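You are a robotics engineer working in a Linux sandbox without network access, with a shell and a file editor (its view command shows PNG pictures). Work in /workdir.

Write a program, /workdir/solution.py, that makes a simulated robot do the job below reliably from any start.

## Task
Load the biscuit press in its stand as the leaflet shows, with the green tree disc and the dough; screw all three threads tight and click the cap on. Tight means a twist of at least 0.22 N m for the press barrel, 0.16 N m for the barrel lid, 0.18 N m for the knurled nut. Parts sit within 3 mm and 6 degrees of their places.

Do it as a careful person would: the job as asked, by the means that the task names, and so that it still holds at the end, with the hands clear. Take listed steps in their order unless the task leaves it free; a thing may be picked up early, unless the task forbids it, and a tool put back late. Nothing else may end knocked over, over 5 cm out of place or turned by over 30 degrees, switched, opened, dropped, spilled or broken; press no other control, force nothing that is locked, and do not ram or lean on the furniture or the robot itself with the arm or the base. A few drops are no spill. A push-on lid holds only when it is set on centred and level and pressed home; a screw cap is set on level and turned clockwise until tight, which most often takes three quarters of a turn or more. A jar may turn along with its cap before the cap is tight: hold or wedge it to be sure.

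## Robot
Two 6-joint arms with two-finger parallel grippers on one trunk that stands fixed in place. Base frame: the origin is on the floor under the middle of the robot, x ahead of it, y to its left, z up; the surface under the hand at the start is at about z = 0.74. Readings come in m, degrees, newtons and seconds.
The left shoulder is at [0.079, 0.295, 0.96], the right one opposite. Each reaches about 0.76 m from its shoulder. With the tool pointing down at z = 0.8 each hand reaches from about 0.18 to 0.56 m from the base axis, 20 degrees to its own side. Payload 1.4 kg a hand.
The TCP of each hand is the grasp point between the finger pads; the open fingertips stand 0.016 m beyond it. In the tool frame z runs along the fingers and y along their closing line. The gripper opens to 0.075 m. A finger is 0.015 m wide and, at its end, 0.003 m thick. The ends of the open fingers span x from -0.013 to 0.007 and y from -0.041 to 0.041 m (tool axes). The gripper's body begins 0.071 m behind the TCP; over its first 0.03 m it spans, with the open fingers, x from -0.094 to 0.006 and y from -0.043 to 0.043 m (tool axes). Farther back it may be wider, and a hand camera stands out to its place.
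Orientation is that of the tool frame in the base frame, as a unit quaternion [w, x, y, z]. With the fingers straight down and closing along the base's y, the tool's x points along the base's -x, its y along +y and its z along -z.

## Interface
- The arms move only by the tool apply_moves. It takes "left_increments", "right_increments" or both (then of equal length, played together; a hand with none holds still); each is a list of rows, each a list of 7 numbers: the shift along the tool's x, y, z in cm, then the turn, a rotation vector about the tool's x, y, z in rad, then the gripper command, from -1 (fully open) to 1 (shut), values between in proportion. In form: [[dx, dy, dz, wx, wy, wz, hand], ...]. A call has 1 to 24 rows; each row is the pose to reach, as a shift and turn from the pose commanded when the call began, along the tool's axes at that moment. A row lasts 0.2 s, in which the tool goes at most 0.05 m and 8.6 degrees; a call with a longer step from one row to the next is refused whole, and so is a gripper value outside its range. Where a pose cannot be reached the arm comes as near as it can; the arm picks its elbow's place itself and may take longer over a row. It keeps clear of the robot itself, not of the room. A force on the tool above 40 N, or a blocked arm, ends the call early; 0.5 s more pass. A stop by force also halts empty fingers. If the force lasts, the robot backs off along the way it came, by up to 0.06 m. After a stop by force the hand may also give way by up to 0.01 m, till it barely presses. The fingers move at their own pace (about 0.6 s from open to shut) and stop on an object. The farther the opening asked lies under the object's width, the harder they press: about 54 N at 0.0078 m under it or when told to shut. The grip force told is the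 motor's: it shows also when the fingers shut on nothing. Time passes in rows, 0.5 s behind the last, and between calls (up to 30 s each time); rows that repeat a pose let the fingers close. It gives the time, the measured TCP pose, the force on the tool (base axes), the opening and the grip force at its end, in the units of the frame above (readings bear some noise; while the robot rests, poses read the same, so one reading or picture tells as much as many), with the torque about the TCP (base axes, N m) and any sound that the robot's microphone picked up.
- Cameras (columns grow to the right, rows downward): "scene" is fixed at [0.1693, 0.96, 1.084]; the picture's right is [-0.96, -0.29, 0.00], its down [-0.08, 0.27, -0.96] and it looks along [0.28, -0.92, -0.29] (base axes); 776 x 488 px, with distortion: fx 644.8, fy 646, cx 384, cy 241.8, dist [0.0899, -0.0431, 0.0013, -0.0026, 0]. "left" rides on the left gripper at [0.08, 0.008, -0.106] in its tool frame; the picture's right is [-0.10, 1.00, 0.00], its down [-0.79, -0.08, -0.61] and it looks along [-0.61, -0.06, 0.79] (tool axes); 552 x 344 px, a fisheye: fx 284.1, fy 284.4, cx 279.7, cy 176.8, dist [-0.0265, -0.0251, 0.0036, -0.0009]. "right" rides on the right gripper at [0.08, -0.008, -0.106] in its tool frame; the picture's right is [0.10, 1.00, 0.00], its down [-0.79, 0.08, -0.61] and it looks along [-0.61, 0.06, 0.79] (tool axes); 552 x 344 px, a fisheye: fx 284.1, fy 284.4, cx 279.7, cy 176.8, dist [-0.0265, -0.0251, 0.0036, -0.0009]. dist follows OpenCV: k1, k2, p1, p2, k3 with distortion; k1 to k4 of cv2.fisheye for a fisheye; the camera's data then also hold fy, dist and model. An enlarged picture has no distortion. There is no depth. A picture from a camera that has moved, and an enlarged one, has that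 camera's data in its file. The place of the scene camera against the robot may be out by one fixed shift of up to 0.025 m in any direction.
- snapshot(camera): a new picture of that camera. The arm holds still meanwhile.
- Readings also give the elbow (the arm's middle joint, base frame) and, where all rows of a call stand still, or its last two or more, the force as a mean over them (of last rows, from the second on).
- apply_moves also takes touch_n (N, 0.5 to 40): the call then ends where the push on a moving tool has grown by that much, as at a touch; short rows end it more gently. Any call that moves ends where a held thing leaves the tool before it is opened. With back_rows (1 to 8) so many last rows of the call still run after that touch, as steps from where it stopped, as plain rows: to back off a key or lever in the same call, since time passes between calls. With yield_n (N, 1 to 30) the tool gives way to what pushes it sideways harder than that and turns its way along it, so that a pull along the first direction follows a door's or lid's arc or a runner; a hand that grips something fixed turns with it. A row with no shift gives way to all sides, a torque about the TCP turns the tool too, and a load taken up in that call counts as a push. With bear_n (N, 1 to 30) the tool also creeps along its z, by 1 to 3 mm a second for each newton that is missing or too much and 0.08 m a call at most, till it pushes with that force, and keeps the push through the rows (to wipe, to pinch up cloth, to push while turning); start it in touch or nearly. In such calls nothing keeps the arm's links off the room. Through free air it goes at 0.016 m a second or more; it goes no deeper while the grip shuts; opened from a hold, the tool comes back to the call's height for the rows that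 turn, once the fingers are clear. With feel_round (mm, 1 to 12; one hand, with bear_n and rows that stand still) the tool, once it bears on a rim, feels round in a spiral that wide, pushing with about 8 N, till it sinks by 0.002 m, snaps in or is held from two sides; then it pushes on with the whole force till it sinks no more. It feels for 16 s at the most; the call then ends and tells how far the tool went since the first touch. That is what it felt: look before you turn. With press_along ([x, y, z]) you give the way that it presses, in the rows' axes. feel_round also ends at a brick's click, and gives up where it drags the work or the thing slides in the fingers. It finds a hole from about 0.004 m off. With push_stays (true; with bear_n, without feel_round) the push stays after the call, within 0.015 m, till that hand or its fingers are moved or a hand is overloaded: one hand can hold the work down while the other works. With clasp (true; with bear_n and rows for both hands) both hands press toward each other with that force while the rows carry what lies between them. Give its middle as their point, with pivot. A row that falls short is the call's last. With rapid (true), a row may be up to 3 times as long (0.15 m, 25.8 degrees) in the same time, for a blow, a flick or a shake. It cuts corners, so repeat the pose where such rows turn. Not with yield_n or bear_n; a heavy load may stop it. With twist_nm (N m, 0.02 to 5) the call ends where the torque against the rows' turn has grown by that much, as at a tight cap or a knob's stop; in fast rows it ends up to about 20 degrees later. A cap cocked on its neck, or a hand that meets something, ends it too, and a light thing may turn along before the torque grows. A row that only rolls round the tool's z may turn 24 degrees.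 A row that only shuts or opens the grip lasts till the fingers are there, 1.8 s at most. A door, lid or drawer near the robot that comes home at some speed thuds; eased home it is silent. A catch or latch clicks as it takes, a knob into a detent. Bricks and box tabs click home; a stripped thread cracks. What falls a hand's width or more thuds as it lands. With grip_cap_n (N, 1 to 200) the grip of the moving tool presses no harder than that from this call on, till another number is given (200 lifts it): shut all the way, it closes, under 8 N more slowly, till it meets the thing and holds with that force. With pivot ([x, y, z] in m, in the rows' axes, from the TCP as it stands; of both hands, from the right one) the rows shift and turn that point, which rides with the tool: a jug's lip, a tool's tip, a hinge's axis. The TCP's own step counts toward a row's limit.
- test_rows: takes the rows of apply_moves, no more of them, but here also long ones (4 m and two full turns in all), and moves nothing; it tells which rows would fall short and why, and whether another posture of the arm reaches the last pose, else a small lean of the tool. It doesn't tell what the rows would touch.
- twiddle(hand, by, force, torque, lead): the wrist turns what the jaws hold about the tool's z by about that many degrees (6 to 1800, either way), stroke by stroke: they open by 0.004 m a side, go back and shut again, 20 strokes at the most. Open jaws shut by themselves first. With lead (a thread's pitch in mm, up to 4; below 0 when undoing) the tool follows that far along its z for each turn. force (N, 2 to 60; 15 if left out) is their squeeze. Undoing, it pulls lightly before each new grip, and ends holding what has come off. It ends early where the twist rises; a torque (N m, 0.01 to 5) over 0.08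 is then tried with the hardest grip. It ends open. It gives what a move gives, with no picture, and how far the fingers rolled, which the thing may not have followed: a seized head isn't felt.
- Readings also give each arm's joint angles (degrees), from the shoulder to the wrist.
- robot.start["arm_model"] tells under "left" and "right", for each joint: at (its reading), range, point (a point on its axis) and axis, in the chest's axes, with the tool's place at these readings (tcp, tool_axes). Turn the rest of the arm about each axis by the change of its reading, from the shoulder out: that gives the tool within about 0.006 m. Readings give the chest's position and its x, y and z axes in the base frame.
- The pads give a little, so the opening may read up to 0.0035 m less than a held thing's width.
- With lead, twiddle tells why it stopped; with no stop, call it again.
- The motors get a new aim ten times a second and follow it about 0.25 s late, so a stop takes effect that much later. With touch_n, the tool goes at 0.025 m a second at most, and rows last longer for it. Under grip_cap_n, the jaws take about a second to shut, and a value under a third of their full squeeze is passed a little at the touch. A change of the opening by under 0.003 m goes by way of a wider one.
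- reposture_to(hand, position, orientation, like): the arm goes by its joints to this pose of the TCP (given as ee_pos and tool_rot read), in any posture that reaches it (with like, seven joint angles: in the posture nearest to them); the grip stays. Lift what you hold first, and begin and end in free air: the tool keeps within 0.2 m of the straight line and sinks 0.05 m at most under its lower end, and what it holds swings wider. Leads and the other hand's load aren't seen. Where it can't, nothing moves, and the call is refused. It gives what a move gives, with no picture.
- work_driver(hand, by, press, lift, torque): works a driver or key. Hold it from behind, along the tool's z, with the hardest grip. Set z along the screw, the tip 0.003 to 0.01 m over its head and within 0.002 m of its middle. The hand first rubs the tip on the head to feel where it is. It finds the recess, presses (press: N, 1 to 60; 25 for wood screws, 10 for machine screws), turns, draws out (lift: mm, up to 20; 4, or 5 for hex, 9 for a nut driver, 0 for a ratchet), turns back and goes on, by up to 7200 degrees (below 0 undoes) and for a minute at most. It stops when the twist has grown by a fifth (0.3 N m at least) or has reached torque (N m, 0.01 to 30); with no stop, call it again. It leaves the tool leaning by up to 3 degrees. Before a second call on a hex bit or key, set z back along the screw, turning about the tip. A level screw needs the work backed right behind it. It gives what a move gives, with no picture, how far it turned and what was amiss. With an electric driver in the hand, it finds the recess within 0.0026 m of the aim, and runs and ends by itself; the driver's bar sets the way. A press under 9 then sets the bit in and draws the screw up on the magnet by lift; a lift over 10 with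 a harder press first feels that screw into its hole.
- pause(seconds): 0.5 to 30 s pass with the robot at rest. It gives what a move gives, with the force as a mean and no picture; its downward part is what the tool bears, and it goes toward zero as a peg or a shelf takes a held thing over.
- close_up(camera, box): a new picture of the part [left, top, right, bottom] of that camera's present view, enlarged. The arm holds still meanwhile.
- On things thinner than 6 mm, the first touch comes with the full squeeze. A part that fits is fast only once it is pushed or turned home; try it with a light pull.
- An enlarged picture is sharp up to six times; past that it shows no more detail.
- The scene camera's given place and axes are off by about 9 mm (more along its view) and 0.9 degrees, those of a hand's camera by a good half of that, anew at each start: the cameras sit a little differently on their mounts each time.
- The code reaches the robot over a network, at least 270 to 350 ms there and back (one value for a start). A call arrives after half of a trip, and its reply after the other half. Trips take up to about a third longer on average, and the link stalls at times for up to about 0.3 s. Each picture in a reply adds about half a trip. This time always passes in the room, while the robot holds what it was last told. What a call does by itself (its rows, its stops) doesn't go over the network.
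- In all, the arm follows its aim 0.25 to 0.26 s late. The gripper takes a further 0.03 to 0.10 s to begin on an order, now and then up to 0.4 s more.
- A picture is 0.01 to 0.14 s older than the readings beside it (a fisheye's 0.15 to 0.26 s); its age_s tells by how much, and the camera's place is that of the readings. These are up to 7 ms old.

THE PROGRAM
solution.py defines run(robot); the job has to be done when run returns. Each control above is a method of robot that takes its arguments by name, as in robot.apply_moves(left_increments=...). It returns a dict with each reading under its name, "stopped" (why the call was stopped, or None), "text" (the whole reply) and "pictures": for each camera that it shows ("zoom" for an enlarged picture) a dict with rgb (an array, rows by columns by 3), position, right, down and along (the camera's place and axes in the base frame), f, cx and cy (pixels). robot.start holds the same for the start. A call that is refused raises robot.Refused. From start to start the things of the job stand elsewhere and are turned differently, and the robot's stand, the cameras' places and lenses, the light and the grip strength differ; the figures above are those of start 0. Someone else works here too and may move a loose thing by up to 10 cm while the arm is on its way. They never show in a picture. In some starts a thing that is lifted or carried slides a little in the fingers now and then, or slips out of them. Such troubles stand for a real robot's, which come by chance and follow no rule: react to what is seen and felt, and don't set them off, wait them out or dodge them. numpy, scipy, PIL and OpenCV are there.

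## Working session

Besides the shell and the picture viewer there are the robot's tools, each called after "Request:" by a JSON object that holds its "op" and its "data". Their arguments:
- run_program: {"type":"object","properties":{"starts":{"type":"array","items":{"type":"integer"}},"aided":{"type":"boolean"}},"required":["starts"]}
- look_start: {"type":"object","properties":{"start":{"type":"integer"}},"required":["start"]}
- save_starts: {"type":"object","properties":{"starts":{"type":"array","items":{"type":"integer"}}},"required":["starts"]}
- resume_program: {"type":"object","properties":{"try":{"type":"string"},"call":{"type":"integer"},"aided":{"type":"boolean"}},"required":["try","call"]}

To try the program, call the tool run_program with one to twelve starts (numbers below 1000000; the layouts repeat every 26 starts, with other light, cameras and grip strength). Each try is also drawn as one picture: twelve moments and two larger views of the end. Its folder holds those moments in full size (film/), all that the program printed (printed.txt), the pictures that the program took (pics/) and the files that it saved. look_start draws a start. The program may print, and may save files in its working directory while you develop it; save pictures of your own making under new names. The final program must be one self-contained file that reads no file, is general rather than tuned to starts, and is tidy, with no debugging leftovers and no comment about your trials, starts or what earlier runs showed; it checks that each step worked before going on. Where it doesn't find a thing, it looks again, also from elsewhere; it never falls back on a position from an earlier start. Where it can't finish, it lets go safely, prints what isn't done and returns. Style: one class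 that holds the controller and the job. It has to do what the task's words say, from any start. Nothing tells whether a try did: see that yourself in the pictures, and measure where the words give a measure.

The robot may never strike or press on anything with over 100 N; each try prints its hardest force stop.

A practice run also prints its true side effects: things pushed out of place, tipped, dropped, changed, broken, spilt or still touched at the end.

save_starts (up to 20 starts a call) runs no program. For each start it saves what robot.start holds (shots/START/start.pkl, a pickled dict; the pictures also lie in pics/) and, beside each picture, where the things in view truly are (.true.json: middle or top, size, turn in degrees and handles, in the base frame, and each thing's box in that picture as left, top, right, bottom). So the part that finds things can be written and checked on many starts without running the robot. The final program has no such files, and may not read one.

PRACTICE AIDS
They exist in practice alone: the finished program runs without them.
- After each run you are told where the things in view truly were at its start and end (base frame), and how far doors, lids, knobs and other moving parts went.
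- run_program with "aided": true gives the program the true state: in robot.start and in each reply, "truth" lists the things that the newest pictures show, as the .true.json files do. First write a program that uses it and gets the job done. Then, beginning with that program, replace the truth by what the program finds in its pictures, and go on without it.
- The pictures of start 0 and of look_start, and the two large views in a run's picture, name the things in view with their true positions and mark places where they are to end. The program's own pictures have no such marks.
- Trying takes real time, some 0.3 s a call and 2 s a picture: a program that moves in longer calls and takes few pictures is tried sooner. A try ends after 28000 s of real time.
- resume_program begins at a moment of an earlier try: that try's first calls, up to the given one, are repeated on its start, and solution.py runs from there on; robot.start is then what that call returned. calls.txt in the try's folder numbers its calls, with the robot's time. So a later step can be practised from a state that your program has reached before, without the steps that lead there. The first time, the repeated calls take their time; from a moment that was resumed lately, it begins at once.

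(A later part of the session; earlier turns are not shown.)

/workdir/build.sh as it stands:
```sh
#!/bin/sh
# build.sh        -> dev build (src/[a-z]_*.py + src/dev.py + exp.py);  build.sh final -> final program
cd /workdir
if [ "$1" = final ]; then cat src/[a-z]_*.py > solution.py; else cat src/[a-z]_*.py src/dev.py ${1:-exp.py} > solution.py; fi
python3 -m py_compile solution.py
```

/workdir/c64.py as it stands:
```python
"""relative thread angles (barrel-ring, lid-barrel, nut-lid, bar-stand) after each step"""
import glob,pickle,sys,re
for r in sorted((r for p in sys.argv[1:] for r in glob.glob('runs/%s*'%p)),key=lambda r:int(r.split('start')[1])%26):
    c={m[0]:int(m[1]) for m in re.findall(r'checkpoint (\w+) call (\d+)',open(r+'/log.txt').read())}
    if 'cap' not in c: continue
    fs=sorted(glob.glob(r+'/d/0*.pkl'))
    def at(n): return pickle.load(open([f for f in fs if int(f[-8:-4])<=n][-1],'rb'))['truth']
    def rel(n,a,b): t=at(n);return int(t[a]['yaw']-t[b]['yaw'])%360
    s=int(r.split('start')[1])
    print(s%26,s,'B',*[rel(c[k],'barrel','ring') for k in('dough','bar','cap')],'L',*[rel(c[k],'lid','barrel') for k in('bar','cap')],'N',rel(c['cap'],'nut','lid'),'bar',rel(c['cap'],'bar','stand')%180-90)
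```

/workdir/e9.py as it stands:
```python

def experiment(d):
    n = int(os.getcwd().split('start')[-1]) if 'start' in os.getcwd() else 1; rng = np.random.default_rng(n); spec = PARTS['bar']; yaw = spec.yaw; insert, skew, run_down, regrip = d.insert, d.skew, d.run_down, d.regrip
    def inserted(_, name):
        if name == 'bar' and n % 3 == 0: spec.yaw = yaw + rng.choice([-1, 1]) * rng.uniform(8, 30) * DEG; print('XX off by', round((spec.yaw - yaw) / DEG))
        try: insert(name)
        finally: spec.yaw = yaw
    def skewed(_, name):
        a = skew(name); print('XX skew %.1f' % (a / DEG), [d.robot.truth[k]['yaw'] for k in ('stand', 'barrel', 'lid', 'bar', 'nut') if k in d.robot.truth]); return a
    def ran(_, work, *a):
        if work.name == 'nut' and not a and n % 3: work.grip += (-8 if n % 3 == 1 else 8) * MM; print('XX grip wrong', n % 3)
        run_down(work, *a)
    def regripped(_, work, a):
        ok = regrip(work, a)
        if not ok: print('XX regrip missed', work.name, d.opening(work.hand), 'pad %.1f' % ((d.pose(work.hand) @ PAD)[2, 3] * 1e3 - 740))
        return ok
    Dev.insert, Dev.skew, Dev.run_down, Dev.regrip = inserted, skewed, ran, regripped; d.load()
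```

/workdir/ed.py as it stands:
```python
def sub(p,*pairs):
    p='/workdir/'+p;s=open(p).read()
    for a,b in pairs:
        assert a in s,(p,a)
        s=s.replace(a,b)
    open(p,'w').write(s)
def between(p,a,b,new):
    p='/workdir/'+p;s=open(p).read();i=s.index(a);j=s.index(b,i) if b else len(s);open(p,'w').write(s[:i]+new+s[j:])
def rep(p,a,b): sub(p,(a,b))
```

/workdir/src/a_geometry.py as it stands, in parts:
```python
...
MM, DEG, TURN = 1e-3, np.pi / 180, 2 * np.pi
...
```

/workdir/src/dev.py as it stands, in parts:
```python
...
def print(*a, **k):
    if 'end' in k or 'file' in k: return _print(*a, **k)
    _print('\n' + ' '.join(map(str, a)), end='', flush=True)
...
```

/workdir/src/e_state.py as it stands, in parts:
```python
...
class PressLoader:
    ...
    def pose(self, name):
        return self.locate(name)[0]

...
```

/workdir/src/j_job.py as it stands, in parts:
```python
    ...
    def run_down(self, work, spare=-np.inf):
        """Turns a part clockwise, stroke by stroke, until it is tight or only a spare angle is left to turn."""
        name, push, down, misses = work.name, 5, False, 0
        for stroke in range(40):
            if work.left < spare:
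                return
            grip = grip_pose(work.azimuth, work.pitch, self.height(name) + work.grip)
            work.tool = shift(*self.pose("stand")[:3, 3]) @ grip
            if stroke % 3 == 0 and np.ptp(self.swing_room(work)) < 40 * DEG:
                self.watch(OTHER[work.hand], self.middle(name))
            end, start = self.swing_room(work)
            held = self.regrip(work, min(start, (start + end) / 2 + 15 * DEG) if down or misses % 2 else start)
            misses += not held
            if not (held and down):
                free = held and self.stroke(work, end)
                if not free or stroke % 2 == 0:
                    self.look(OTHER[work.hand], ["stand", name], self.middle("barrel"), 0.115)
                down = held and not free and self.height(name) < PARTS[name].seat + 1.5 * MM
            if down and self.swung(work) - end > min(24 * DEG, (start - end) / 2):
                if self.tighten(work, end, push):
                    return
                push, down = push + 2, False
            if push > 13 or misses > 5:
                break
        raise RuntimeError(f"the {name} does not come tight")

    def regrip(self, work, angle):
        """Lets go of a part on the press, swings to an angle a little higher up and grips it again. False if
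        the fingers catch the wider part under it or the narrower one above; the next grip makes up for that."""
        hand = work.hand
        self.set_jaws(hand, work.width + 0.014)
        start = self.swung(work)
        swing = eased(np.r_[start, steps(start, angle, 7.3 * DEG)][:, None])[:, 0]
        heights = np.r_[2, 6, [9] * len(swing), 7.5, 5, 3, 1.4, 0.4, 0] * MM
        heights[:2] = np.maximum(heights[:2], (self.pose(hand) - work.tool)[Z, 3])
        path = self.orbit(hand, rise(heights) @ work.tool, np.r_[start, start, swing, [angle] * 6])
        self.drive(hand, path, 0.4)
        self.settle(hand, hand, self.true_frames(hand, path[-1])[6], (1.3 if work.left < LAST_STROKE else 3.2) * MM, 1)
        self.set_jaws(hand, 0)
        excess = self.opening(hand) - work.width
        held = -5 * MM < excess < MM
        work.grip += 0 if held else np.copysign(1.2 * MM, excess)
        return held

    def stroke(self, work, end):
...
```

Request:
{"op": "run_program", "data": {"starts": [321,322,323,325,337,363,368,420,376,336,333,329], "aided": true}}

```text
start 321: the program ran to its end; ended at 1553 s after 707 calls; force stops 0; side effects: none; picture: runs/057_start321/film.png
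truly, at the start (base frame, m): filling stand middle [0.373, 0.029, 0.752], turned -144.0 degrees; disc ring middle [0.236, 0.211, 0.749], turned 8.0 degrees; tree disc middle [0.481, 0.267, 0.76], turned -90.0 degrees; chilled dough roll middle [0.204, 0.443, 0.772], turned -57.0 degrees; press plunger middle [0.432, -0.18, 0.807], turned -154.0 degrees; finger bar middle [0.358, -0.353, 0.744], turned -83.0 degrees; press barrel middle [0.391, 0.406, 0.785], turned -83.0 degrees; barrel lid middle [0.279, -0.155, 0.757], turned -73.0 degrees; knurled nut middle [0.234, -0.231, 0.746], turned -60.0 degrees; push cap middle [0.524, -0.16, 0.753], turned 170.0 degrees; heart disc middle [0.481, 0.189, 0.76], turned -90.0 degrees; dough coaster middle [0.3, 0.375, 0.743], turned -90.0 degrees; disc rest middle [0.481, 0.267, 0.749], turned -90.0 degrees; star disc middle [0.48, 0.345, 0.76], turned -90.0 degrees; biscuit press leaflet middle [0.714, -0.011, 0.873], turned -104.0 degrees
truly, at the end (base frame, m): filling stand middle [0.373, 0.029, 0.752], turned -144.0 degrees; disc ring middle [0.373, 0.029, 0.763], turned -86.0 degrees; tree disc middle [0.374, 0.03, 0.76], turned -96.0 degrees; chilled dough roll middle [0.372, 0.029, 0.795], turned -85.0 degrees; press plunger middle [0.373, 0.029, 0.895], turned -123.0 degrees; finger bar middle [0.374, 0.03, 0.863], turned -52.0 degrees; press barrel middle [0.373, 0.029, 0.808], turned 20.0 degrees; barrel lid middle [0.373, 0.029, 0.861], turned 129.0 degrees; knurled nut middle [0.373, 0.029, 0.873], turned -30.0 degrees; push cap middle [0.373, 0.029, 0.964], turned -143.0 degrees; dough coaster middle [0.3, 0.375, 0.743], turned -90.0 degrees; star disc middle [0.48, 0.345, 0.76], turned -90.0 degrees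; disc rest middle [0.481, 0.267, 0.749], turned -90.0 degrees; heart disc middle [0.481, 0.189, 0.76], turned -90.0 degrees
calls 707 pics 169 real 1829 in calls 1456

start 322: the program ran to its end; ended at 1517 s after 698 calls; force stops 0; side effects: none; picture: runs/057_start322/film.png
truly, at the start (base frame, m): filling stand middle [0.475, -0.027, 0.752], turned -27.0 degrees; disc ring middle [0.626, -0.045, 0.749], turned -40.0 degrees; tree disc middle [0.624, 0.221, 0.76], turned -86.0 degrees; chilled dough roll middle [0.311, 0.208, 0.772], turned -26.0 degrees; press plunger middle [0.631, 0.043, 0.807], turned -150.0 degrees; finger bar middle [0.526, -0.382, 0.744], turned 110.0 degrees; press barrel middle [0.475, 0.144, 0.785], turned -68.0 degrees; barrel lid middle [0.335, -0.197, 0.757], turned 65.0 degrees; knurled nut middle [0.436, -0.239, 0.746], turned 156.0 degrees; push cap middle [0.558, -0.226, 0.753], turned 166.0 degrees; dough coaster middle [0.4, 0.375, 0.743], turned -90.0 degrees; star disc middle [0.619, 0.299, 0.76], turned -86.0 degrees; disc rest middle [0.624, 0.221, 0.749], turned -86.0 degrees; heart disc middle [0.629, 0.144, 0.76], turned -86.0 degrees
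truly, at the end (base frame, m): filling stand middle [0.475, -0.027, 0.752], turned -27.0 degrees; disc ring middle [0.475, -0.027, 0.763], turned -29.0 degrees; tree disc middle [0.475, -0.028, 0.76], turned -91.0 degrees; chilled dough roll middle [0.476, -0.026, 0.795], turned -54.0 degrees; press plunger middle [0.475, -0.026, 0.895], turned -167.0 degrees; finger bar middle [0.474, -0.027, 0.863], turned -120.0 degrees; press barrel middle [0.475, -0.027, 0.808], turned 81.0 degrees; barrel lid middle [0.475, -0.027, 0.861], turned -94.0 degrees; knurled nut middle [0.475, -0.027, 0.873], turned -179.0 degrees; push cap middle [0.475, -0.026, 0.964], turned -172.0 degrees; star disc middle [0.619, 0.299, 0.76], turned -86.0 degrees
calls 698 pics 163 real 1730 in calls 1424

start 323: the program ran to its end; ended at 1471 s after 682 calls; force stops 0; side effects: none; picture: runs/057_start323/film.png
truly, at the start (base frame, m): filling stand middle [0.444, 0.018, 0.752], turned 90.0 degrees; disc ring middle [0.371, -0.129, 0.749], turned -175.0 degrees; tree disc middle [0.574, 0.254, 0.76], turned -101.0 degrees; chilled dough roll middle [0.426, 0.222, 0.772], turned -67.0 degrees; press plunger middle [0.558, -0.206, 0.807], turned -179.0 degrees; finger bar middle [0.405, -0.352, 0.744], turned 136.0 degrees; press barrel middle [0.334, 0.204, 0.785], turned 127.0 degrees; barrel lid middle [0.283, 0.073, 0.757], turned -37.0 degrees; knurled nut middle [0.293, -0.205, 0.746], turned 46.0 degrees; push cap middle [0.586, -0.03, 0.753], turned -93.0 degrees; dough coaster middle [0.35, 0.375, 0.743], turned -90.0 degrees; heart disc middle [0.559, 0.178, 0.76], turned -101.0 degrees; disc rest middle [0.574, 0.254, 0.749], turned -101.0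 degrees; star disc middle [0.59, 0.331, 0.76], turned -101.0 degrees
truly, at the end (base frame, m): filling stand middle [0.444, 0.018, 0.752], turned 90.0 degrees; disc ring middle [0.444, 0.018, 0.763], turned -153.0 degrees; chilled dough roll middle [0.443, 0.017, 0.795], turned -80.0 degrees; press plunger middle [0.444, 0.018, 0.895], turned -155.0 degrees; finger bar middle [0.444, 0.018, 0.863], turned 179.0 degrees; press barrel middle [0.444, 0.018, 0.808], turned -77.0 degrees; barrel lid middle [0.444, 0.018, 0.861], turned 112.0 degrees; knurled nut middle [0.444, 0.018, 0.873], turned 77.0 degrees; push cap middle [0.444, 0.018, 0.964], turned -84.0 degrees; dough coaster middle [0.35, 0.375, 0.743], turned -90.0 degrees; star disc middle [0.59, 0.331, 0.76], turned -101.0 degrees; disc rest middle [0.574, 0.254, 0.749], turned -101.0 degrees; heart disc middle [0.559, 0.178, 0.76], turned -101.0 degrees
calls 682 pics 158 real 1660 in calls 1345

start 325: the program ran to its end; ended at 1490 s after 699 calls; force stops 0; side effects: none; picture: runs/057_start325/film.png
truly, at the start (base frame, m): filling stand middle [0.426, 0.029, 0.752], turned -6.0 degrees; disc ring middle [0.584, 0.007, 0.749], turned -159.0 degrees; tree disc middle [0.475, 0.257, 0.76], turned -99.0 degrees; chilled dough roll middle [0.276, 0.268, 0.772], turned -7.0 degrees; press plunger middle [0.648, -0.122, 0.807], turned -86.0 degrees; finger bar middle [0.454, -0.299, 0.744], turned 175.0 degrees; press barrel middle [0.577, 0.272, 0.785], turned 103.0 degrees; barrel lid middle [0.314, 0.187, 0.757], turned -139.0 degrees; knurled nut middle [0.398, -0.177, 0.746], turned -139.0 degrees; push cap middle [0.622, -0.207, 0.753], turned -147.0 degrees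; heart disc middle [0.462, 0.18, 0.76], turned -99.0 degrees; disc rest middle [0.475, 0.257, 0.749], turned -99.0 degrees; star disc middle [0.487, 0.333, 0.76], turned -99.0 degrees; dough coaster middle [0.35, 0.425, 0.743], turned -90.0 degrees
truly, at the end (base frame, m): filling stand middle [0.426, 0.029, 0.752], turned -7.0 degrees; disc ring middle [0.426, 0.03, 0.763], turned 171.0 degrees; tree disc middle [0.425, 0.029, 0.76], turned -173.0 degrees; chilled dough roll middle [0.426, 0.03, 0.795], turned -32.0 degrees; press plunger middle [0.426, 0.03, 0.895], turned -60.0 degrees; finger bar middle [0.427, 0.029, 0.863], turned -100.0 degrees; press barrel middle [0.426, 0.03, 0.808], turned -127.0 degrees; barrel lid middle [0.426, 0.03, 0.861], turned 25.0 degrees; knurled nut middle [0.426, 0.03, 0.873], turned -115.0 degrees; push cap middle [0.426, 0.029, 0.964], turned -113.0 degrees; dough coaster middle [0.35, 0.425, 0.743], turned -90.0 degrees; star disc middle [0.487, 0.333, 0.76], turned -99.0 degrees; disc rest middle [0.475, 0.256, 0.749], turned -99.0 degrees; heart disc middle [0.462, 0.18, 0.76], turned -99.0 degrees
calls 699 pics 168 real 1687 in calls 1377

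start 337: the program ran to its end; ended at 1669 s after 727 calls; force stops 0; side effects: none; picture: runs/057_start337/film.png
truly, at the start (base frame, m): filling stand middle [0.543, 0.035, 0.752], turned -133.0 degrees; disc ring middle [0.375, 0.113, 0.749], turned -58.0 degrees; tree disc middle [0.598, 0.315, 0.76], turned -73.0 degrees; chilled dough roll middle [0.386, 0.261, 0.772], turned -76.0 degrees; press plunger middle [0.29, -0.238, 0.807], turned -110.0 degrees; finger bar middle [0.548, -0.229, 0.744], turned 16.0 degrees; press barrel middle [0.3, 0.239, 0.785], turned 60.0 degrees; barrel lid middle [0.332, -0.041, 0.757], turned -116.0 degrees; knurled nut middle [0.507, -0.311, 0.746], turned -149.0 degrees; push cap middle [0.381, -0.125, 0.753], turned 96.0 degrees; dough coaster middle [0.35, 0.425, 0.743], turned -90.0 degrees; heart disc middle [0.621, 0.241, 0.76], turned -73.0 degrees; disc rest middle [0.598, 0.315, 0.749], turned -73.0 degrees; star disc middle [0.575, 0.39, 0.76], turned -73.0 degrees
truly, at the end (base frame, m): filling stand middle [0.543, 0.035, 0.752], turned -133.0 degrees; disc ring middle [0.543, 0.035, 0.763], turned -75.0 degrees; tree disc middle [0.545, 0.034, 0.76], turned -76.0 degrees; chilled dough roll middle [0.543, 0.037, 0.795], turned -112.0 degrees; press plunger middle [0.543, 0.035, 0.895], turned -61.0 degrees; finger bar middle [0.544, 0.036, 0.863], turned -74.0 degrees; press barrel middle [0.543, 0.035, 0.808], turned -168.0 degrees; barrel lid middle [0.543, 0.035, 0.861], turned 74.0 degrees; knurled nut middle [0.543, 0.035, 0.873], turned -130.0 degrees; push cap middle [0.543, 0.035, 0.964], turned 123.0 degrees; dough coaster middle [0.35, 0.425, 0.743], turned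 -90.0 degrees; star disc middle [0.575, 0.39, 0.76], turned -73.0 degrees; disc rest middle [0.598, 0.315, 0.749], turned -73.0 degrees
calls 727 pics 168 real 1882 in calls 1471

start 363: the program ran to its end; ended at 1551 s after 700 calls; force stops 0; side effects: none; picture: runs/057_start363/film.png
truly, at the start (base frame, m): filling stand middle [0.543, 0.035, 0.752], turned -133.0 degrees; disc ring middle [0.375, 0.113, 0.749], turned -58.0 degrees; tree disc middle [0.598, 0.315, 0.76], turned -73.0 degrees; chilled dough roll middle [0.386, 0.261, 0.772], turned -76.0 degrees; press plunger middle [0.29, -0.238, 0.807], turned -110.0 degrees; finger bar middle [0.548, -0.229, 0.744], turned 16.0 degrees; press barrel middle [0.3, 0.239, 0.785], turned 60.0 degrees; barrel lid middle [0.332, -0.041, 0.757], turned -116.0 degrees; knurled nut middle [0.507, -0.311, 0.746], turned -149.0 degrees; push cap middle [0.381, -0.125, 0.753], turned 96.0 degrees; dough coaster middle [0.35, 0.425, 0.743], turned -90.0 degrees; heart disc middle [0.621, 0.241, 0.76], turned -73.0 degrees; disc rest middle [0.598, 0.315, 0.749], turned -73.0 degrees; star disc middle [0.575, 0.39, 0.76], turned -73.0 degrees
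truly, at the end (base frame, m): filling stand middle [0.543, 0.035, 0.752], turned -133.0 degrees; disc ring middle [0.543, 0.036, 0.763], turned -74.0 degrees; chilled dough roll middle [0.544, 0.036, 0.795], turned -101.0 degrees; press plunger middle [0.543, 0.036, 0.895], turned -62.0 degrees; finger bar middle [0.543, 0.036, 0.863], turned -42.0 degrees; press barrel middle [0.543, 0.036, 0.808], turned -164.0 degrees; barrel lid middle [0.543, 0.036, 0.861], turned 77.0 degrees; knurled nut middle [0.543, 0.036, 0.873], turned -156.0 degrees; push cap middle [0.543, 0.036, 0.964], turned 123.0 degrees; dough coaster middle [0.35, 0.425, 0.743], turned -90.0 degrees; star disc middle [0.575, 0.39, 0.76], turned -73.0 degrees; disc rest middle [0.598, 0.315, 0.749], turned -73.0 degrees
calls 700 pics 172 real 1805 in calls 1369

start 368: the program ran to its end; ended at 1716 s after 776 calls; force stops 0; side effects: none; picture: runs/057_start368/film.png
truly, at the start (base frame, m): filling stand middle [0.499, 0.074, 0.752], turned 48.0 degrees; disc ring middle [0.251, -0.029, 0.749], turned 4.0 degrees; tree disc middle [0.281, 0.238, 0.76], turned -32.0 degrees; chilled dough roll middle [0.272, 0.086, 0.772], turned -119.0 degrees; press plunger middle [0.473, -0.075, 0.807], turned 147.0 degrees; finger bar middle [0.596, -0.271, 0.744], turned 131.0 degrees; press barrel middle [0.502, 0.24, 0.785], turned -72.0 degrees; barrel lid middle [0.595, -0.111, 0.757], turned -161.0 degrees; knurled nut middle [0.693, -0.012, 0.746], turned -111.0 degrees; push cap middle [0.755, -0.137, 0.753], turned -9.0 degrees; heart disc middle [0.347, 0.196, 0.76], turned -32.0 degrees; disc rest middle [0.281, 0.238, 0.749], turned -32.0 degrees; star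 disc middle [0.216, 0.28, 0.76], turned -32.0 degrees; dough coaster middle [0.159, 0.194, 0.743], turned -45.0 degrees
truly, at the end (base frame, m): filling stand middle [0.499, 0.074, 0.752], turned 47.0 degrees; disc ring middle [0.499, 0.074, 0.763], turned -74.0 degrees; chilled dough roll middle [0.501, 0.073, 0.795], turned -155.0 degrees; press plunger middle [0.5, 0.074, 0.895], turned 153.0 degrees; finger bar middle [0.5, 0.074, 0.863], turned 138.0 degrees; press barrel middle [0.499, 0.074, 0.808], turned 70.0 degrees; barrel lid middle [0.499, 0.074, 0.861], turned 44.0 degrees; knurled nut middle [0.499, 0.074, 0.873], turned -103.0 degrees; push cap middle [0.5, 0.074, 0.964], turned 17.0 degrees; star disc middle [0.215, 0.28, 0.76], turned -32.0 degrees; disc rest middle [0.281, 0.238, 0.749], turned -32.0 degrees; heart disc middle [0.347, 0.196, 0.76], turned -32.0 degrees; dough coaster middle [0.159, 0.194, 0.743], turned -45.0 degrees
calls 776 pics 170 real 1919 in calls 1468

start 420: the program ran to its end; ended at 1689 s after 739 calls; force stops 0; side effects: none; picture: runs/057_start420/film.png
truly, at the start (base frame, m): filling stand middle [0.499, 0.074, 0.752], turned 48.0 degrees; disc ring middle [0.251, -0.029, 0.749], turned 4.0 degrees; tree disc middle [0.281, 0.238, 0.76], turned -32.0 degrees; chilled dough roll middle [0.272, 0.086, 0.772], turned -119.0 degrees; press plunger middle [0.473, -0.075, 0.807], turned 147.0 degrees; finger bar middle [0.596, -0.271, 0.744], turned 131.0 degrees; press barrel middle [0.502, 0.24, 0.785], turned -72.0 degrees; barrel lid middle [0.595, -0.111, 0.757], turned -161.0 degrees; knurled nut middle [0.693, -0.012, 0.746], turned -111.0 degrees; push cap middle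 [0.755, -0.137, 0.753], turned -9.0 degrees; heart disc middle [0.347, 0.196, 0.76], turned -32.0 degrees; disc rest middle [0.281, 0.238, 0.749], turned -32.0 degrees; star disc middle [0.216, 0.28, 0.76], turned -32.0 degrees; dough coaster middle [0.159, 0.194, 0.743], turned -45.0 degrees
truly, at the end (base frame, m): filling stand middle [0.498, 0.076, 0.752], turned 46.0 degrees; disc ring middle [0.498, 0.076, 0.763], turned -76.0 degrees; chilled dough roll middle [0.498, 0.074, 0.795], turned -147.0 degrees; press plunger middle [0.499, 0.075, 0.895], turned 161.0 degrees; finger bar middle [0.499, 0.075, 0.863], turned -44.0 degrees; press barrel middle [0.498, 0.076, 0.808], turned 68.0 degrees; barrel lid middle [0.498, 0.076, 0.861], turned 30.0 degrees; knurled nut middle [0.498, 0.076, 0.873], turned -108.0 degrees; push cap middle [0.499, 0.075, 0.964], turned 25.0 degrees; star disc middle [0.215, 0.28, 0.76], turned -32.0 degrees; disc rest middle [0.281, 0.238, 0.749], turned -32.0 degrees; heart disc middle [0.347, 0.196, 0.76], turned -32.0 degrees; dough coaster middle [0.159, 0.194, 0.743], turned -45.0 degrees
calls 739 pics 170 real 1928 in calls 1481

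start 376: the program ran to its end; ended at 1849 s after 815 calls; force stops 0; side effects: none; picture: runs/057_start376/film.png
truly, at the start (base frame, m): filling stand middle [0.527, 0.046, 0.752], turned 35.0 degrees; disc ring middle [0.242, 0.108, 0.749], turned -139.0 degrees; tree disc middle [0.338, 0.245, 0.76], turned -38.0 degrees; chilled dough roll middle [0.36, -0.042, 0.772], turned 122.0 degrees; press plunger middle [0.519, -0.13, 0.807], turned 11.0 degrees; finger bar middle [0.754, -0.304, 0.744], turned 64.0 degrees; press barrel middle [0.5, 0.213, 0.785], turned -54.0 degrees; barrel lid middle [0.529, -0.243, 0.757], turned 101.0 degrees; knurled nut middle [0.685, -0.214, 0.746], turned 110.0 degrees; push cap middle [0.406, -0.152, 0.753], turned -76.0 degrees; heart disc middle [0.4, 0.197, 0.76], turned -38.0 degrees; disc rest middle [0.338, 0.245, 0.749], turned -38.0 degrees; star disc middle [0.277, 0.294, 0.76], turned -38.0 degrees; dough coaster middle [0.159, 0.194, 0.743], turned -45.0 degrees; biscuit press leaflet middle [0.644, 0.32, 0.873], turned -48.0 degrees
truly, at the end (base frame, m): filling stand middle [0.527, 0.047, 0.752], turned 35.0 degrees; disc ring middle [0.527, 0.047, 0.763], turned 152.0 degrees; chilled dough roll middle [0.528, 0.047, 0.795], turned 142.0 degrees; press plunger middle [0.528, 0.047, 0.895], turned 22.0 degrees; finger bar middle [0.527, 0.047, 0.863], turned 94.0 degrees; press barrel middle [0.527, 0.047, 0.808], turned 94.0 degrees; barrel lid middle [0.527, 0.047, 0.861], turned -56.0 degrees; knurled nut middle [0.527, 0.047, 0.873], turned 118.0 degrees; push cap middle [0.528, 0.047, 0.964], turned -51.0 degrees; star disc middle [0.277, 0.294, 0.76], turned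 -38.0 degrees; disc rest middle [0.338, 0.245, 0.749], turned -38.0 degrees; heart disc middle [0.4, 0.197, 0.76], turned -38.0 degrees; dough coaster middle [0.159, 0.194, 0.743], turned -45.0 degrees; biscuit press leaflet middle [0.644, 0.32, 0.873], turned -48.0 degrees
calls 815 pics 189 real 2088 in calls 1660

start 336: the program ran to its end; ended at 1861 s after 813 calls; force stops 0; side effects: none; picture: runs/057_start336/film.png
truly, at the start (base frame, m): filling stand middle [0.634, 0.028, 0.752], turned 34.0 degrees; disc ring middle [0.431, -0.069, 0.749], turned 37.0 degrees; tree disc middle [0.659, 0.283, 0.76], turned -110.0 degrees; chilled dough roll middle [0.531, 0.445, 0.772], turned 172.0 degrees; press plunger middle [0.463, 0.125, 0.807], turned -102.0 degrees; finger bar middle [0.672, -0.389, 0.744], turned -39.0 degrees; press barrel middle [0.392, 0.225, 0.785], turned 14.0 degrees; barrel lid middle [0.376, -0.171, 0.757], turned 10.0 degrees; knurled nut middle [0.452, -0.203, 0.746], turned 63.0 degrees; push cap middle [0.385, -0.29, 0.753], turned 115.0 degrees; dough coaster middle [0.45, 0.375, 0.743], turned -90.0 degrees; heart disc middle [0.632, 0.209, 0.76], turned -110.0 degrees; disc rest middle [0.659, 0.283, 0.749], turned -110.0 degrees; star disc middle [0.685, 0.356, 0.76], turned -110.0 degrees
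truly, at the end (base frame, m): filling stand middle [0.634, 0.028, 0.752], turned 34.0 degrees; disc ring middle [0.634, 0.028, 0.763], turned 32.0 degrees; chilled dough roll middle [0.632, 0.028, 0.795], turned 134.0 degrees; press plunger middle [0.634, 0.028, 0.895], turned -112.0 degrees; finger bar middle [0.633, 0.028, 0.863], turned -55.0 degrees; press barrel middle [0.634, 0.028, 0.808], turned 143.0 degrees; barrel lid middle [0.634, 0.028, 0.861], turned -141.0 degrees; knurled nut middle [0.634, 0.028, 0.873], turned 67.0 degrees; push cap middle [0.634, 0.028, 0.964], turned 149.0 degrees; dough coaster middle [0.45, 0.375, 0.743], turned -90.0 degrees
calls 813 pics 190 real 2085 in calls 1710

start 333: the program ran to its end; ended at 1651 s after 745 calls; force stops 0; side effects: none; picture: runs/057_start333/film.png
truly, at the start (base frame, m): filling stand middle [0.6, -0.064, 0.752], turned -97.0 degrees; disc ring middle [0.343, 0.071, 0.749], turned 178.0 degrees; tree disc middle [0.501, 0.171, 0.76], turned -94.0 degrees; chilled dough roll middle [0.656, 0.157, 0.772], turned 101.0 degrees; press plunger middle [0.323, -0.109, 0.807], turned 69.0 degrees; finger bar middle [0.518, -0.356, 0.744], turned 7.0 degrees; press barrel middle [0.362, 0.372, 0.785], turned 113.0 degrees; barrel lid middle [0.472, -0.009, 0.757], turned 4.0 degrees; knurled nut middle [0.352, -0.448, 0.746], turned 9.0 degrees; push cap middle [0.626, -0.343, 0.753], turned 124.0 degrees; heart disc middle [0.495, 0.093, 0.76], turned -94.0 degrees; dough coaster middle [0.4, 0.275, 0.743], turned -90.0 degrees; disc rest middle [0.501, 0.171, 0.749], turned -94.0 degrees; star disc middle [0.506, 0.249, 0.76], turned -94.0 degrees
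truly, at the end (base frame, m): filling stand middle [0.6, -0.064, 0.752], turned -97.0 degrees; disc ring middle [0.6, -0.064, 0.763], turned 140.0 degrees; tree disc middle [0.599, -0.064, 0.76], turned -122.0 degrees; chilled dough roll middle [0.602, -0.063, 0.795], turned 80.0 degrees; press plunger middle [0.6, -0.064, 0.895], turned 92.0 degrees; finger bar middle [0.6, -0.064, 0.863], turned -10.0 degrees; press barrel middle [0.6, -0.064, 0.808], turned -173.0 degrees; barrel lid middle [0.6, -0.064, 0.861], turned 161.0 degrees; knurled nut middle [0.6, -0.064, 0.873], turned 67.0 degrees; push cap middle [0.6, -0.064, 0.964], turned 146.0 degrees; dough coaster middle [0.4, 0.275, 0.743], turned -90.0 degrees; star disc middle [0.506, 0.249, 0.76], turned -94.0 degrees; disc rest middle [0.501, 0.171, 0.749], turned -94.0 degrees
calls 745 pics 173 real 1926 in calls 1556

start 329: the program ran to its end; ended at 1520 s after 711 calls; force stops 0; side effects: none; picture: runs/057_start329/film.png
truly, at the start (base frame, m): filling stand middle [0.524, -0.142, 0.752], turned -75.0 degrees; disc ring middle [0.435, 0.003, 0.749], turned 133.0 degrees; tree disc middle [0.559, 0.178, 0.76], turned -82.0 degrees; chilled dough roll middle [0.326, 0.335, 0.772], turned -170.0 degrees; press plunger middle [0.394, -0.343, 0.807], turned 22.0 degrees; finger bar middle [0.544, -0.396, 0.744], turned 90.0 degrees; press barrel middle [0.362, -0.162, 0.785], turned 72.0 degrees; barrel lid middle [0.35, -0.424, 0.757], turned 17.0 degrees; knurled nut middle [0.637, -0.288, 0.746], turned 108.0 degrees; push cap middle [0.734, -0.331, 0.753], turned 140.0 degrees; dough coaster middle [0.4, 0.275, 0.743], turned -90.0 degrees; star disc middle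 [0.549, 0.256, 0.76], turned -82.0 degrees; disc rest middle [0.559, 0.178, 0.749], turned -82.0 degrees
truly, at the end (base frame, m): filling stand middle [0.524, -0.142, 0.752], turned -75.0 degrees; disc ring middle [0.524, -0.142, 0.763], turned 162.0 degrees; tree disc middle [0.524, -0.142, 0.76], turned -94.0 degrees; chilled dough roll middle [0.523, -0.141, 0.795], turned 139.0 degrees; press plunger middle [0.525, -0.142, 0.895], turned -18.0 degrees; finger bar middle [0.524, -0.142, 0.863], turned -166.0 degrees; press barrel middle [0.524, -0.142, 0.808], turned -106.0 degrees; barrel lid middle [0.524, -0.142, 0.861], turned -93.0 degrees; knurled nut middle [0.524, -0.142, 0.873], turned 105.0 degrees; push cap middle [0.525, -0.142, 0.964], turned 165.0 degrees; dough coaster middle [0.4, 0.275, 0.743], turned -90.0 degrees; star disc middle [0.549, 0.256, 0.76], turned -82.0 degrees
calls 711 pics 168 real 1730 in calls 1432
```

```bash
cd /workdir; export OMP_NUM_THREADS=1 OPENBLAS_NUM_THREADS=1; grep -H "Not done\|Trying again\|DRAG cap\|PICK cap.*VIA\|DOES NOT\|cannot be seen\|not seen\|thud\|crack\|XX" runs/057*/log.txt | cut -c14-17,25-130 | tr '\n' '|' | sed 's/XX //g'; echo; for s in 337 376; do grep -A22 "XX grip wrong" runs/057_start$s/log.txt | grep -v "^   #[0-9]*[lr] " | cut -c1-130| head -16; done; python3 c64.py 057
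```

```text
t321t:off by -28|t321t:skew 28.0 [-144.0, 21.0, 130.0, -82.0, -60.0]|t321t:skew -2.7 [-144.0, 21.0, 130.0, -51.0, -60.0]|t321t:skew -3.6 [-144.0, 21.0, 130.0, -50.0, 71.0]|t321t:skew -1.7 [-144.0, 20.0, 129.0, -52.0, -31.0]|t322t:skew -0.2 [-27.0, 82.0, -94.0, -117.0, 156.0]|t322t:skew -1.3 [-27.0, 82.0, -94.0, -116.0, -96.0]|t322t:grip wrong 1|t322t:regrip missed nut 0.0361 pad 133.9|t322t:regrip missed nut 0.036 pad 134.8|t322t:regrip missed nut 0.0365 pad 134.3|t322t:regrip missed nut 0.0359 pad 135.3|t322t:skew 3.4 [-27.0, 81.0, -94.0, -120.0, -180.0]|t323t:   #427 apply_moves heard: thud|stopped in row 17 (right hand): the held thing left the tool; the comman|t323t:Trying again: the bar slipped out of the fingers.|t323t:skew -0.6 [90.0, -75.0, 113.0, -179.0, 46.0]|t323t:skew -0.7 [90.0, -75.0, 113.0, -179.0, 140.0]|t323t:grip wrong 2|t323t:regrip missed nut 0.009 pad 149.4|t323t:regrip missed nut 0.0086 pad 148.6|t323t:skew 1.0 [90.0, -77.0, 111.0, 179.0, 76.0]|t325t:skew -0.2 [-7.0, -126.0, 26.0, -96.0, -139.0]|t325t:skew -1.3 [-7.0, -126.0, 26.0, -95.0, -32.0]|t325t:grip wrong 1|t325t:regrip missed nut 0.0362 pad 131.8|t325t:regrip missed nut 0.0365 pad 133.7|t325t:regrip missed nut 0.0362 pad 135.6|t325t:skew 4.2 [-7.0, -127.0, 25.0, -100.0, -115.0]|t329t:skew -0.4 [-75.0, -106.0, -92.0, -165.0, 108.0]|t329t:skew -0.8 [-75.0, -106.0, -92.0, -165.0, -142.0]|t329t:grip wrong 2 s1.4|t329t:regrip missed nut 0.0086 pad 149.5|t329t:regrip missed nut 0.0066 pad 149.7|t329t:regrip missed nut 0.0066 pad 149.0|t329t:skew 0.6 [-75.0, -107.0, -93.0, -166.0, 104.0]|t333t:off by -26|t333t:Trying again: the right hand found no free way.|t333t:Trying again: the bar slipped out of the fingers.|t333t:off by 20|t333t:skew -20.6 [-97.0, -171.0, 162.0, 13.0, 9.0]|t333t:skew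 0.6 [-97.0, -171.0, 162.0, -8.0, 9.0]|t333t:skew 0.4 [-97.0, -172.0, 161.0, -8.0, -180.0]|t333t:skew 2.8 [-97.0, -173.0, 160.0, -10.0, 67.0]|t336t:off by -15|t336t:skew 14.6 [34.0, 144.0, -140.0, -71.0, 63.0]|t336t:skew -4.3 [34.0, 144.0, -140.0, -52.0, 63.0]|t336t:skew -1.0 [34.0, 144.0, -140.0, -55.0, 63.0]|t336t:skew -2.1 [34.0, 144.0, -140.0, -54.0, 130.0]|t336t:skew -1.3 [34.0, 143.0, -141.0, -55.0, 67.0]|t337t:skew -0.8 [-133.0, -167.0, 75.0, -44.0, -149.0]|t337t:skew 2.7 [-133.0, -167.0, 75.0, -45.0, -16.0]|t337t:skew -1.6 [-133.0, -167.0, 75.0, -41.0, -16.0]|t337t:grip wrong 1 s2.8 s2.5 s2.3 s3.0|t337t:regrip missed nut 0.0365 pad 132.3|t337t:regrip missed nut 0.0367 pad 133.0|t337t:regrip missed nut 0.0366 pad 134.3|t337t:regrip missed nut 0.0365 pad 135.1|t337t:skew 31.0 [-133.0, -168.0, 74.0, -74.0, -130.0]|t337t:Not done: the bar is clamped askew.|t363t:off by -28|t363t:skew 27.9 [-133.0, -165.0, 76.0, -69.0, -149.0]|t363t:skew -3.7 [-133.0, -165.0, 76.0, -39.0, -149.0]|t363t:skew -0.5 [-133.0, -165.0, 76.0, -42.0, -96.0]|t363t:skew 0.8 [-133.0, -166.0, 75.0, -44.0, -158.0]|t368t:skew -0.0 [47.0, 70.0, 44.0, 137.0, -111.0]|t368t:skew 2.7 [47.0, 70.0, 44.0, 135.0, 12.0]|t368t:skew -0.9 [47.0, 70.0, 45.0, 138.0, 12.0]|t368t:grip wrong 2 s2.3 s6.4 s6.0 s1.2|t368t:regrip missed nut 0.0088 pad 151.0|t368t:regrip missed nut 0.0089 pad 148.4|t368t:skew 0.9 [47.0, 69.0, 43.0, 137.0, -104.0]|t368t:DRAG cap right cost 3.1 pitch 60 elbow 41 at [ 755.11 -138.36  739.96] way [-65.78 -23.94]|t376t:skew -0.1 [35.0, 94.0, -55.0, 125.0, 110.0]|t376t:skew 1.8 [35.0, 95.0, -55.0, 123.0, -173.0]|t376t:skew -2.6 [35.0, 95.0, -55.0, 127.0, -173.0]|t376t:grip wrong 1|t376t:regrip missed nut 0.0363 pad 131.5|t376t:regrip missed nut 0.0363 pad 134.4|t376t:regrip missed nut 0.0363 pad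 134.4|t376t:regrip missed nut 0.0359 pad 135.2|t376t:skew 30.7 [35.0, 93.0, -56.0, 94.0, 117.0]|t376t:Not done: the bar is clamped askew.|t420t:off by 29|t420t:skew -28.6 [46.0, 69.0, 31.0, -15.0, -111.0]|t420t:skew -1.0 [46.0, 69.0, 31.0, -43.0, -111.0]|t420t:skew 1.6 [46.0, 69.0, 31.0, -45.0, -26.0]|t420t:skew -1.2 [46.0, 69.0, 31.0, -43.0, -26.0]|t420t:skew 0.6 [46.0, 68.0, 30.0, -44.0, -108.0]|t420t:DRAG cap right cost 3.0 pitch 60 elbow 41 at [ 754.76 -138.36  740.01] way [-65.78 -23.94]|
XX grip wrong 1 s2.8 s2.5 s2.3 s3.0
XX regrip missed nut 0.0365 pad 132.3
XX regrip missed nut 0.0367 pad 133.0
XX regrip missed nut 0.0366 pad 134.3
   #645 turn 52 dz -0.9 twist 0.08 w 30.2 top 127.8 pad [ -1.2  -0.1 135.8] [0.8, 0.7, 1.0]
   #646 turn 0 dz 1.8 twist -0.03 w 30.2 top 127.8 pad [  0.    0.1 137.5] [0.8, 1.4, 2.7] s2.2
XX regrip missed nut 0.0365 pad 135.1
   #657 apply_moves stopped in row 15 (right hand): the torque grew by the amount asked; the commanded pose is now the measured on
   #657 turn 55 dz 0.1 twist -0.00 w 30.7 top 127.5 pad [ -0.8  -0.1 138.7] [-0.2, 0.1, 0.1]
   #664 turn 1 dz -0.3 twist 0.22 w 30.9 top 127.2 pad [ -1.7  -0.2 137.1] [4.0, 0.2, 6.2]
   #665 turn 2 dz 0.0 twist 0.36 w 30.9 top 127.2 pad [ -1.8  -0.3 137.1] [3.3, 1.3, 3.4]
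   #666 turn 2 dz -0.2 twist 0.30 w 30.9 top 127.2 pad [ -1.8  -0.2 136.9] [3.6, 1.1, 4.4]
   #667 turn 2 dz -0.2 twist 0.44 w 30.9 top 127.2 pad [ -1.7   0.1 136.6] [3.3, 1.5, 3.8]
   #668 turn 2 dz 0.0 twist 0.42 w 30.9 top 127.2 pad [ -1.8   0.  136.7] [3.4, 1.5, 4.5]
   #669 turn 2 dz -0.1 twist 0.49 w 30.9 top 127.2 pad [ -1.9   0.1 136.6] [3.8, -0.1, 3.8]
   #670 turn 2 dz -0.2 twist 0.54 w 30.9 top 127.2 pad [ -1.9  -0.  136.4] [-0.3, 0.0, 3.9]
XX grip wrong 1
XX regrip missed nut 0.0363 pad 131.5
XX regrip missed nut 0.0363 pad 134.4
XX regrip missed nut 0.0363 pad 134.4
XX regrip missed nut 0.0359 pad 135.2
   #741 apply_moves stopped in row 15 (right hand): the torque grew by the amount asked; the commanded pose is now the measured on
   #741 turn 56 dz -1.4 twist -0.01 w 30.2 top 127.6 pad [ -1.4   0.2 137.7] [1.2, 0.8, 4.0]
   #746 turn 1 dz -1.0 twist 0.18 w 30.3 top 127.3 pad [ -1.3  -1.7 135.4] [2.0, 0.0, 5.2]
   #747 turn 2 dz 0.1 twist 0.24 w 30.0 top 127.3 pad [ -1.4  -1.6 135.5] [1.8, -0.3, 4.9]
   #748 turn 2 dz 0.1 twist 0.28 w 30.0 top 127.3 pad [ -1.4  -1.6 135.6] [1.8, -0.5, 5.0]
   #749 turn 2 dz 0.2 twist 0.38 w 30.0 top 127.3 pad [ -1.4  -1.7 135.9] [4.4, 0.8, 4.6]
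   #750 turn 2 dz -0.2 twist 0.36 w 30.0 top 127.3 pad [ -1.2  -1.3 135.6] [1.5, -0.3, 5.3]
   #751 turn 1 dz 0.0 twist 0.40 w 30.0 top 127.3 pad [ -1.3  -1.3 135.6] [1.2, -0.1, 5.2]
   #752 turn 2 dz 0.1 twist 0.42 w 29.9 top 127.3 pad [ -1.4  -1.3 135.7] [2.9, 0.2, 4.5]
   #753 turn 2 dz -0.2 twist 0.44 w 29.9 top 127.3 pad [ -1.4  -1.3 135.5] [1.5, -1.8, 5.2]
   #754 turn 2 dz 0.1 twist 0.59 w 29.9 top 127.3 pad [ -1.4  -1.1 135.5] [2.9, 0.0, 6.7]
4 420 B 147 145 144 L 322 322 N 222 bar 0
4 368 B 148 145 144 L 334 334 N 213 bar 0
9 321 B 108 107 106 L 109 109 N 200 bar 2
10 322 B 113 112 111 L 184 185 N 274 bar -3
11 323 B 79 77 76 L 188 188 N 325 bar -1
12 376 B 303 302 301 L 211 211 N 173 bar -31
13 325 B 65 63 62 L 152 152 N 220 bar -3
17 329 B 94 92 91 L 14 14 N 197 bar -1
21 333 B 49 48 47 L 333 333 N 267 bar -3
24 336 B 114 112 111 L 76 76 N 208 bar 1
25 337 B 271 269 268 L 242 242 N 156 bar -31
25 363 B 271 270 270 L 241 241 N 127 bar -1
```

```bash
cd /workdir && export OMP_NUM_THREADS=1 OPENBLAS_NUM_THREADS=1; cat > p.py <<'E'
from ed import *
rep('src/j_job.py','''        held = -5 * MM < excess < MM
        work.grip += 0 if held else np.copysign(1.2 * MM, excess)
        return held
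''','''        if -5 * MM < excess < MM:
            return True
        work.grip += (self.pose(hand) - work.tool)[Z, 3] + np.copysign(5.5 * MM, excess)
        return False
''')
rep('src/j_job.py','misses > 5','misses > 3')
E
python3 p.py; sed -i "s/if name == 'bar' and n % 3 == 0:/if False:/; s/and n % 3: work.grip += (-8 if n % 3 == 1 else 8)/and n % 3 == 1: work.grip += -7/" e9.py; ./build.sh e9.py; python3 smoke.py 049_start220 nut 4 | tail -2; python3 -c "
for s in (402,428,446,472,388,385,389,387,403,404,405,406): print(s,s%26,s%3,end=' | ')"
```

```text
>> cap foot [  0.   0. 211.] lean 0.0 yaw 0.0 stand [524.4  45.3] 35.2 TRUE [-121. -199.    0.] -76.0 0 [0.527, 0.047] 35.0
Not done: the bar is clamped askew.402 12 0 | 428 12 2 | 446 4 2 | 472 4 1 | 388 24 1 | 385 21 1 | 389 25 2 | 387 23 0 | 403 13 1 | 404 14 2 | 405 15 0 | 406 16 1 | 
```

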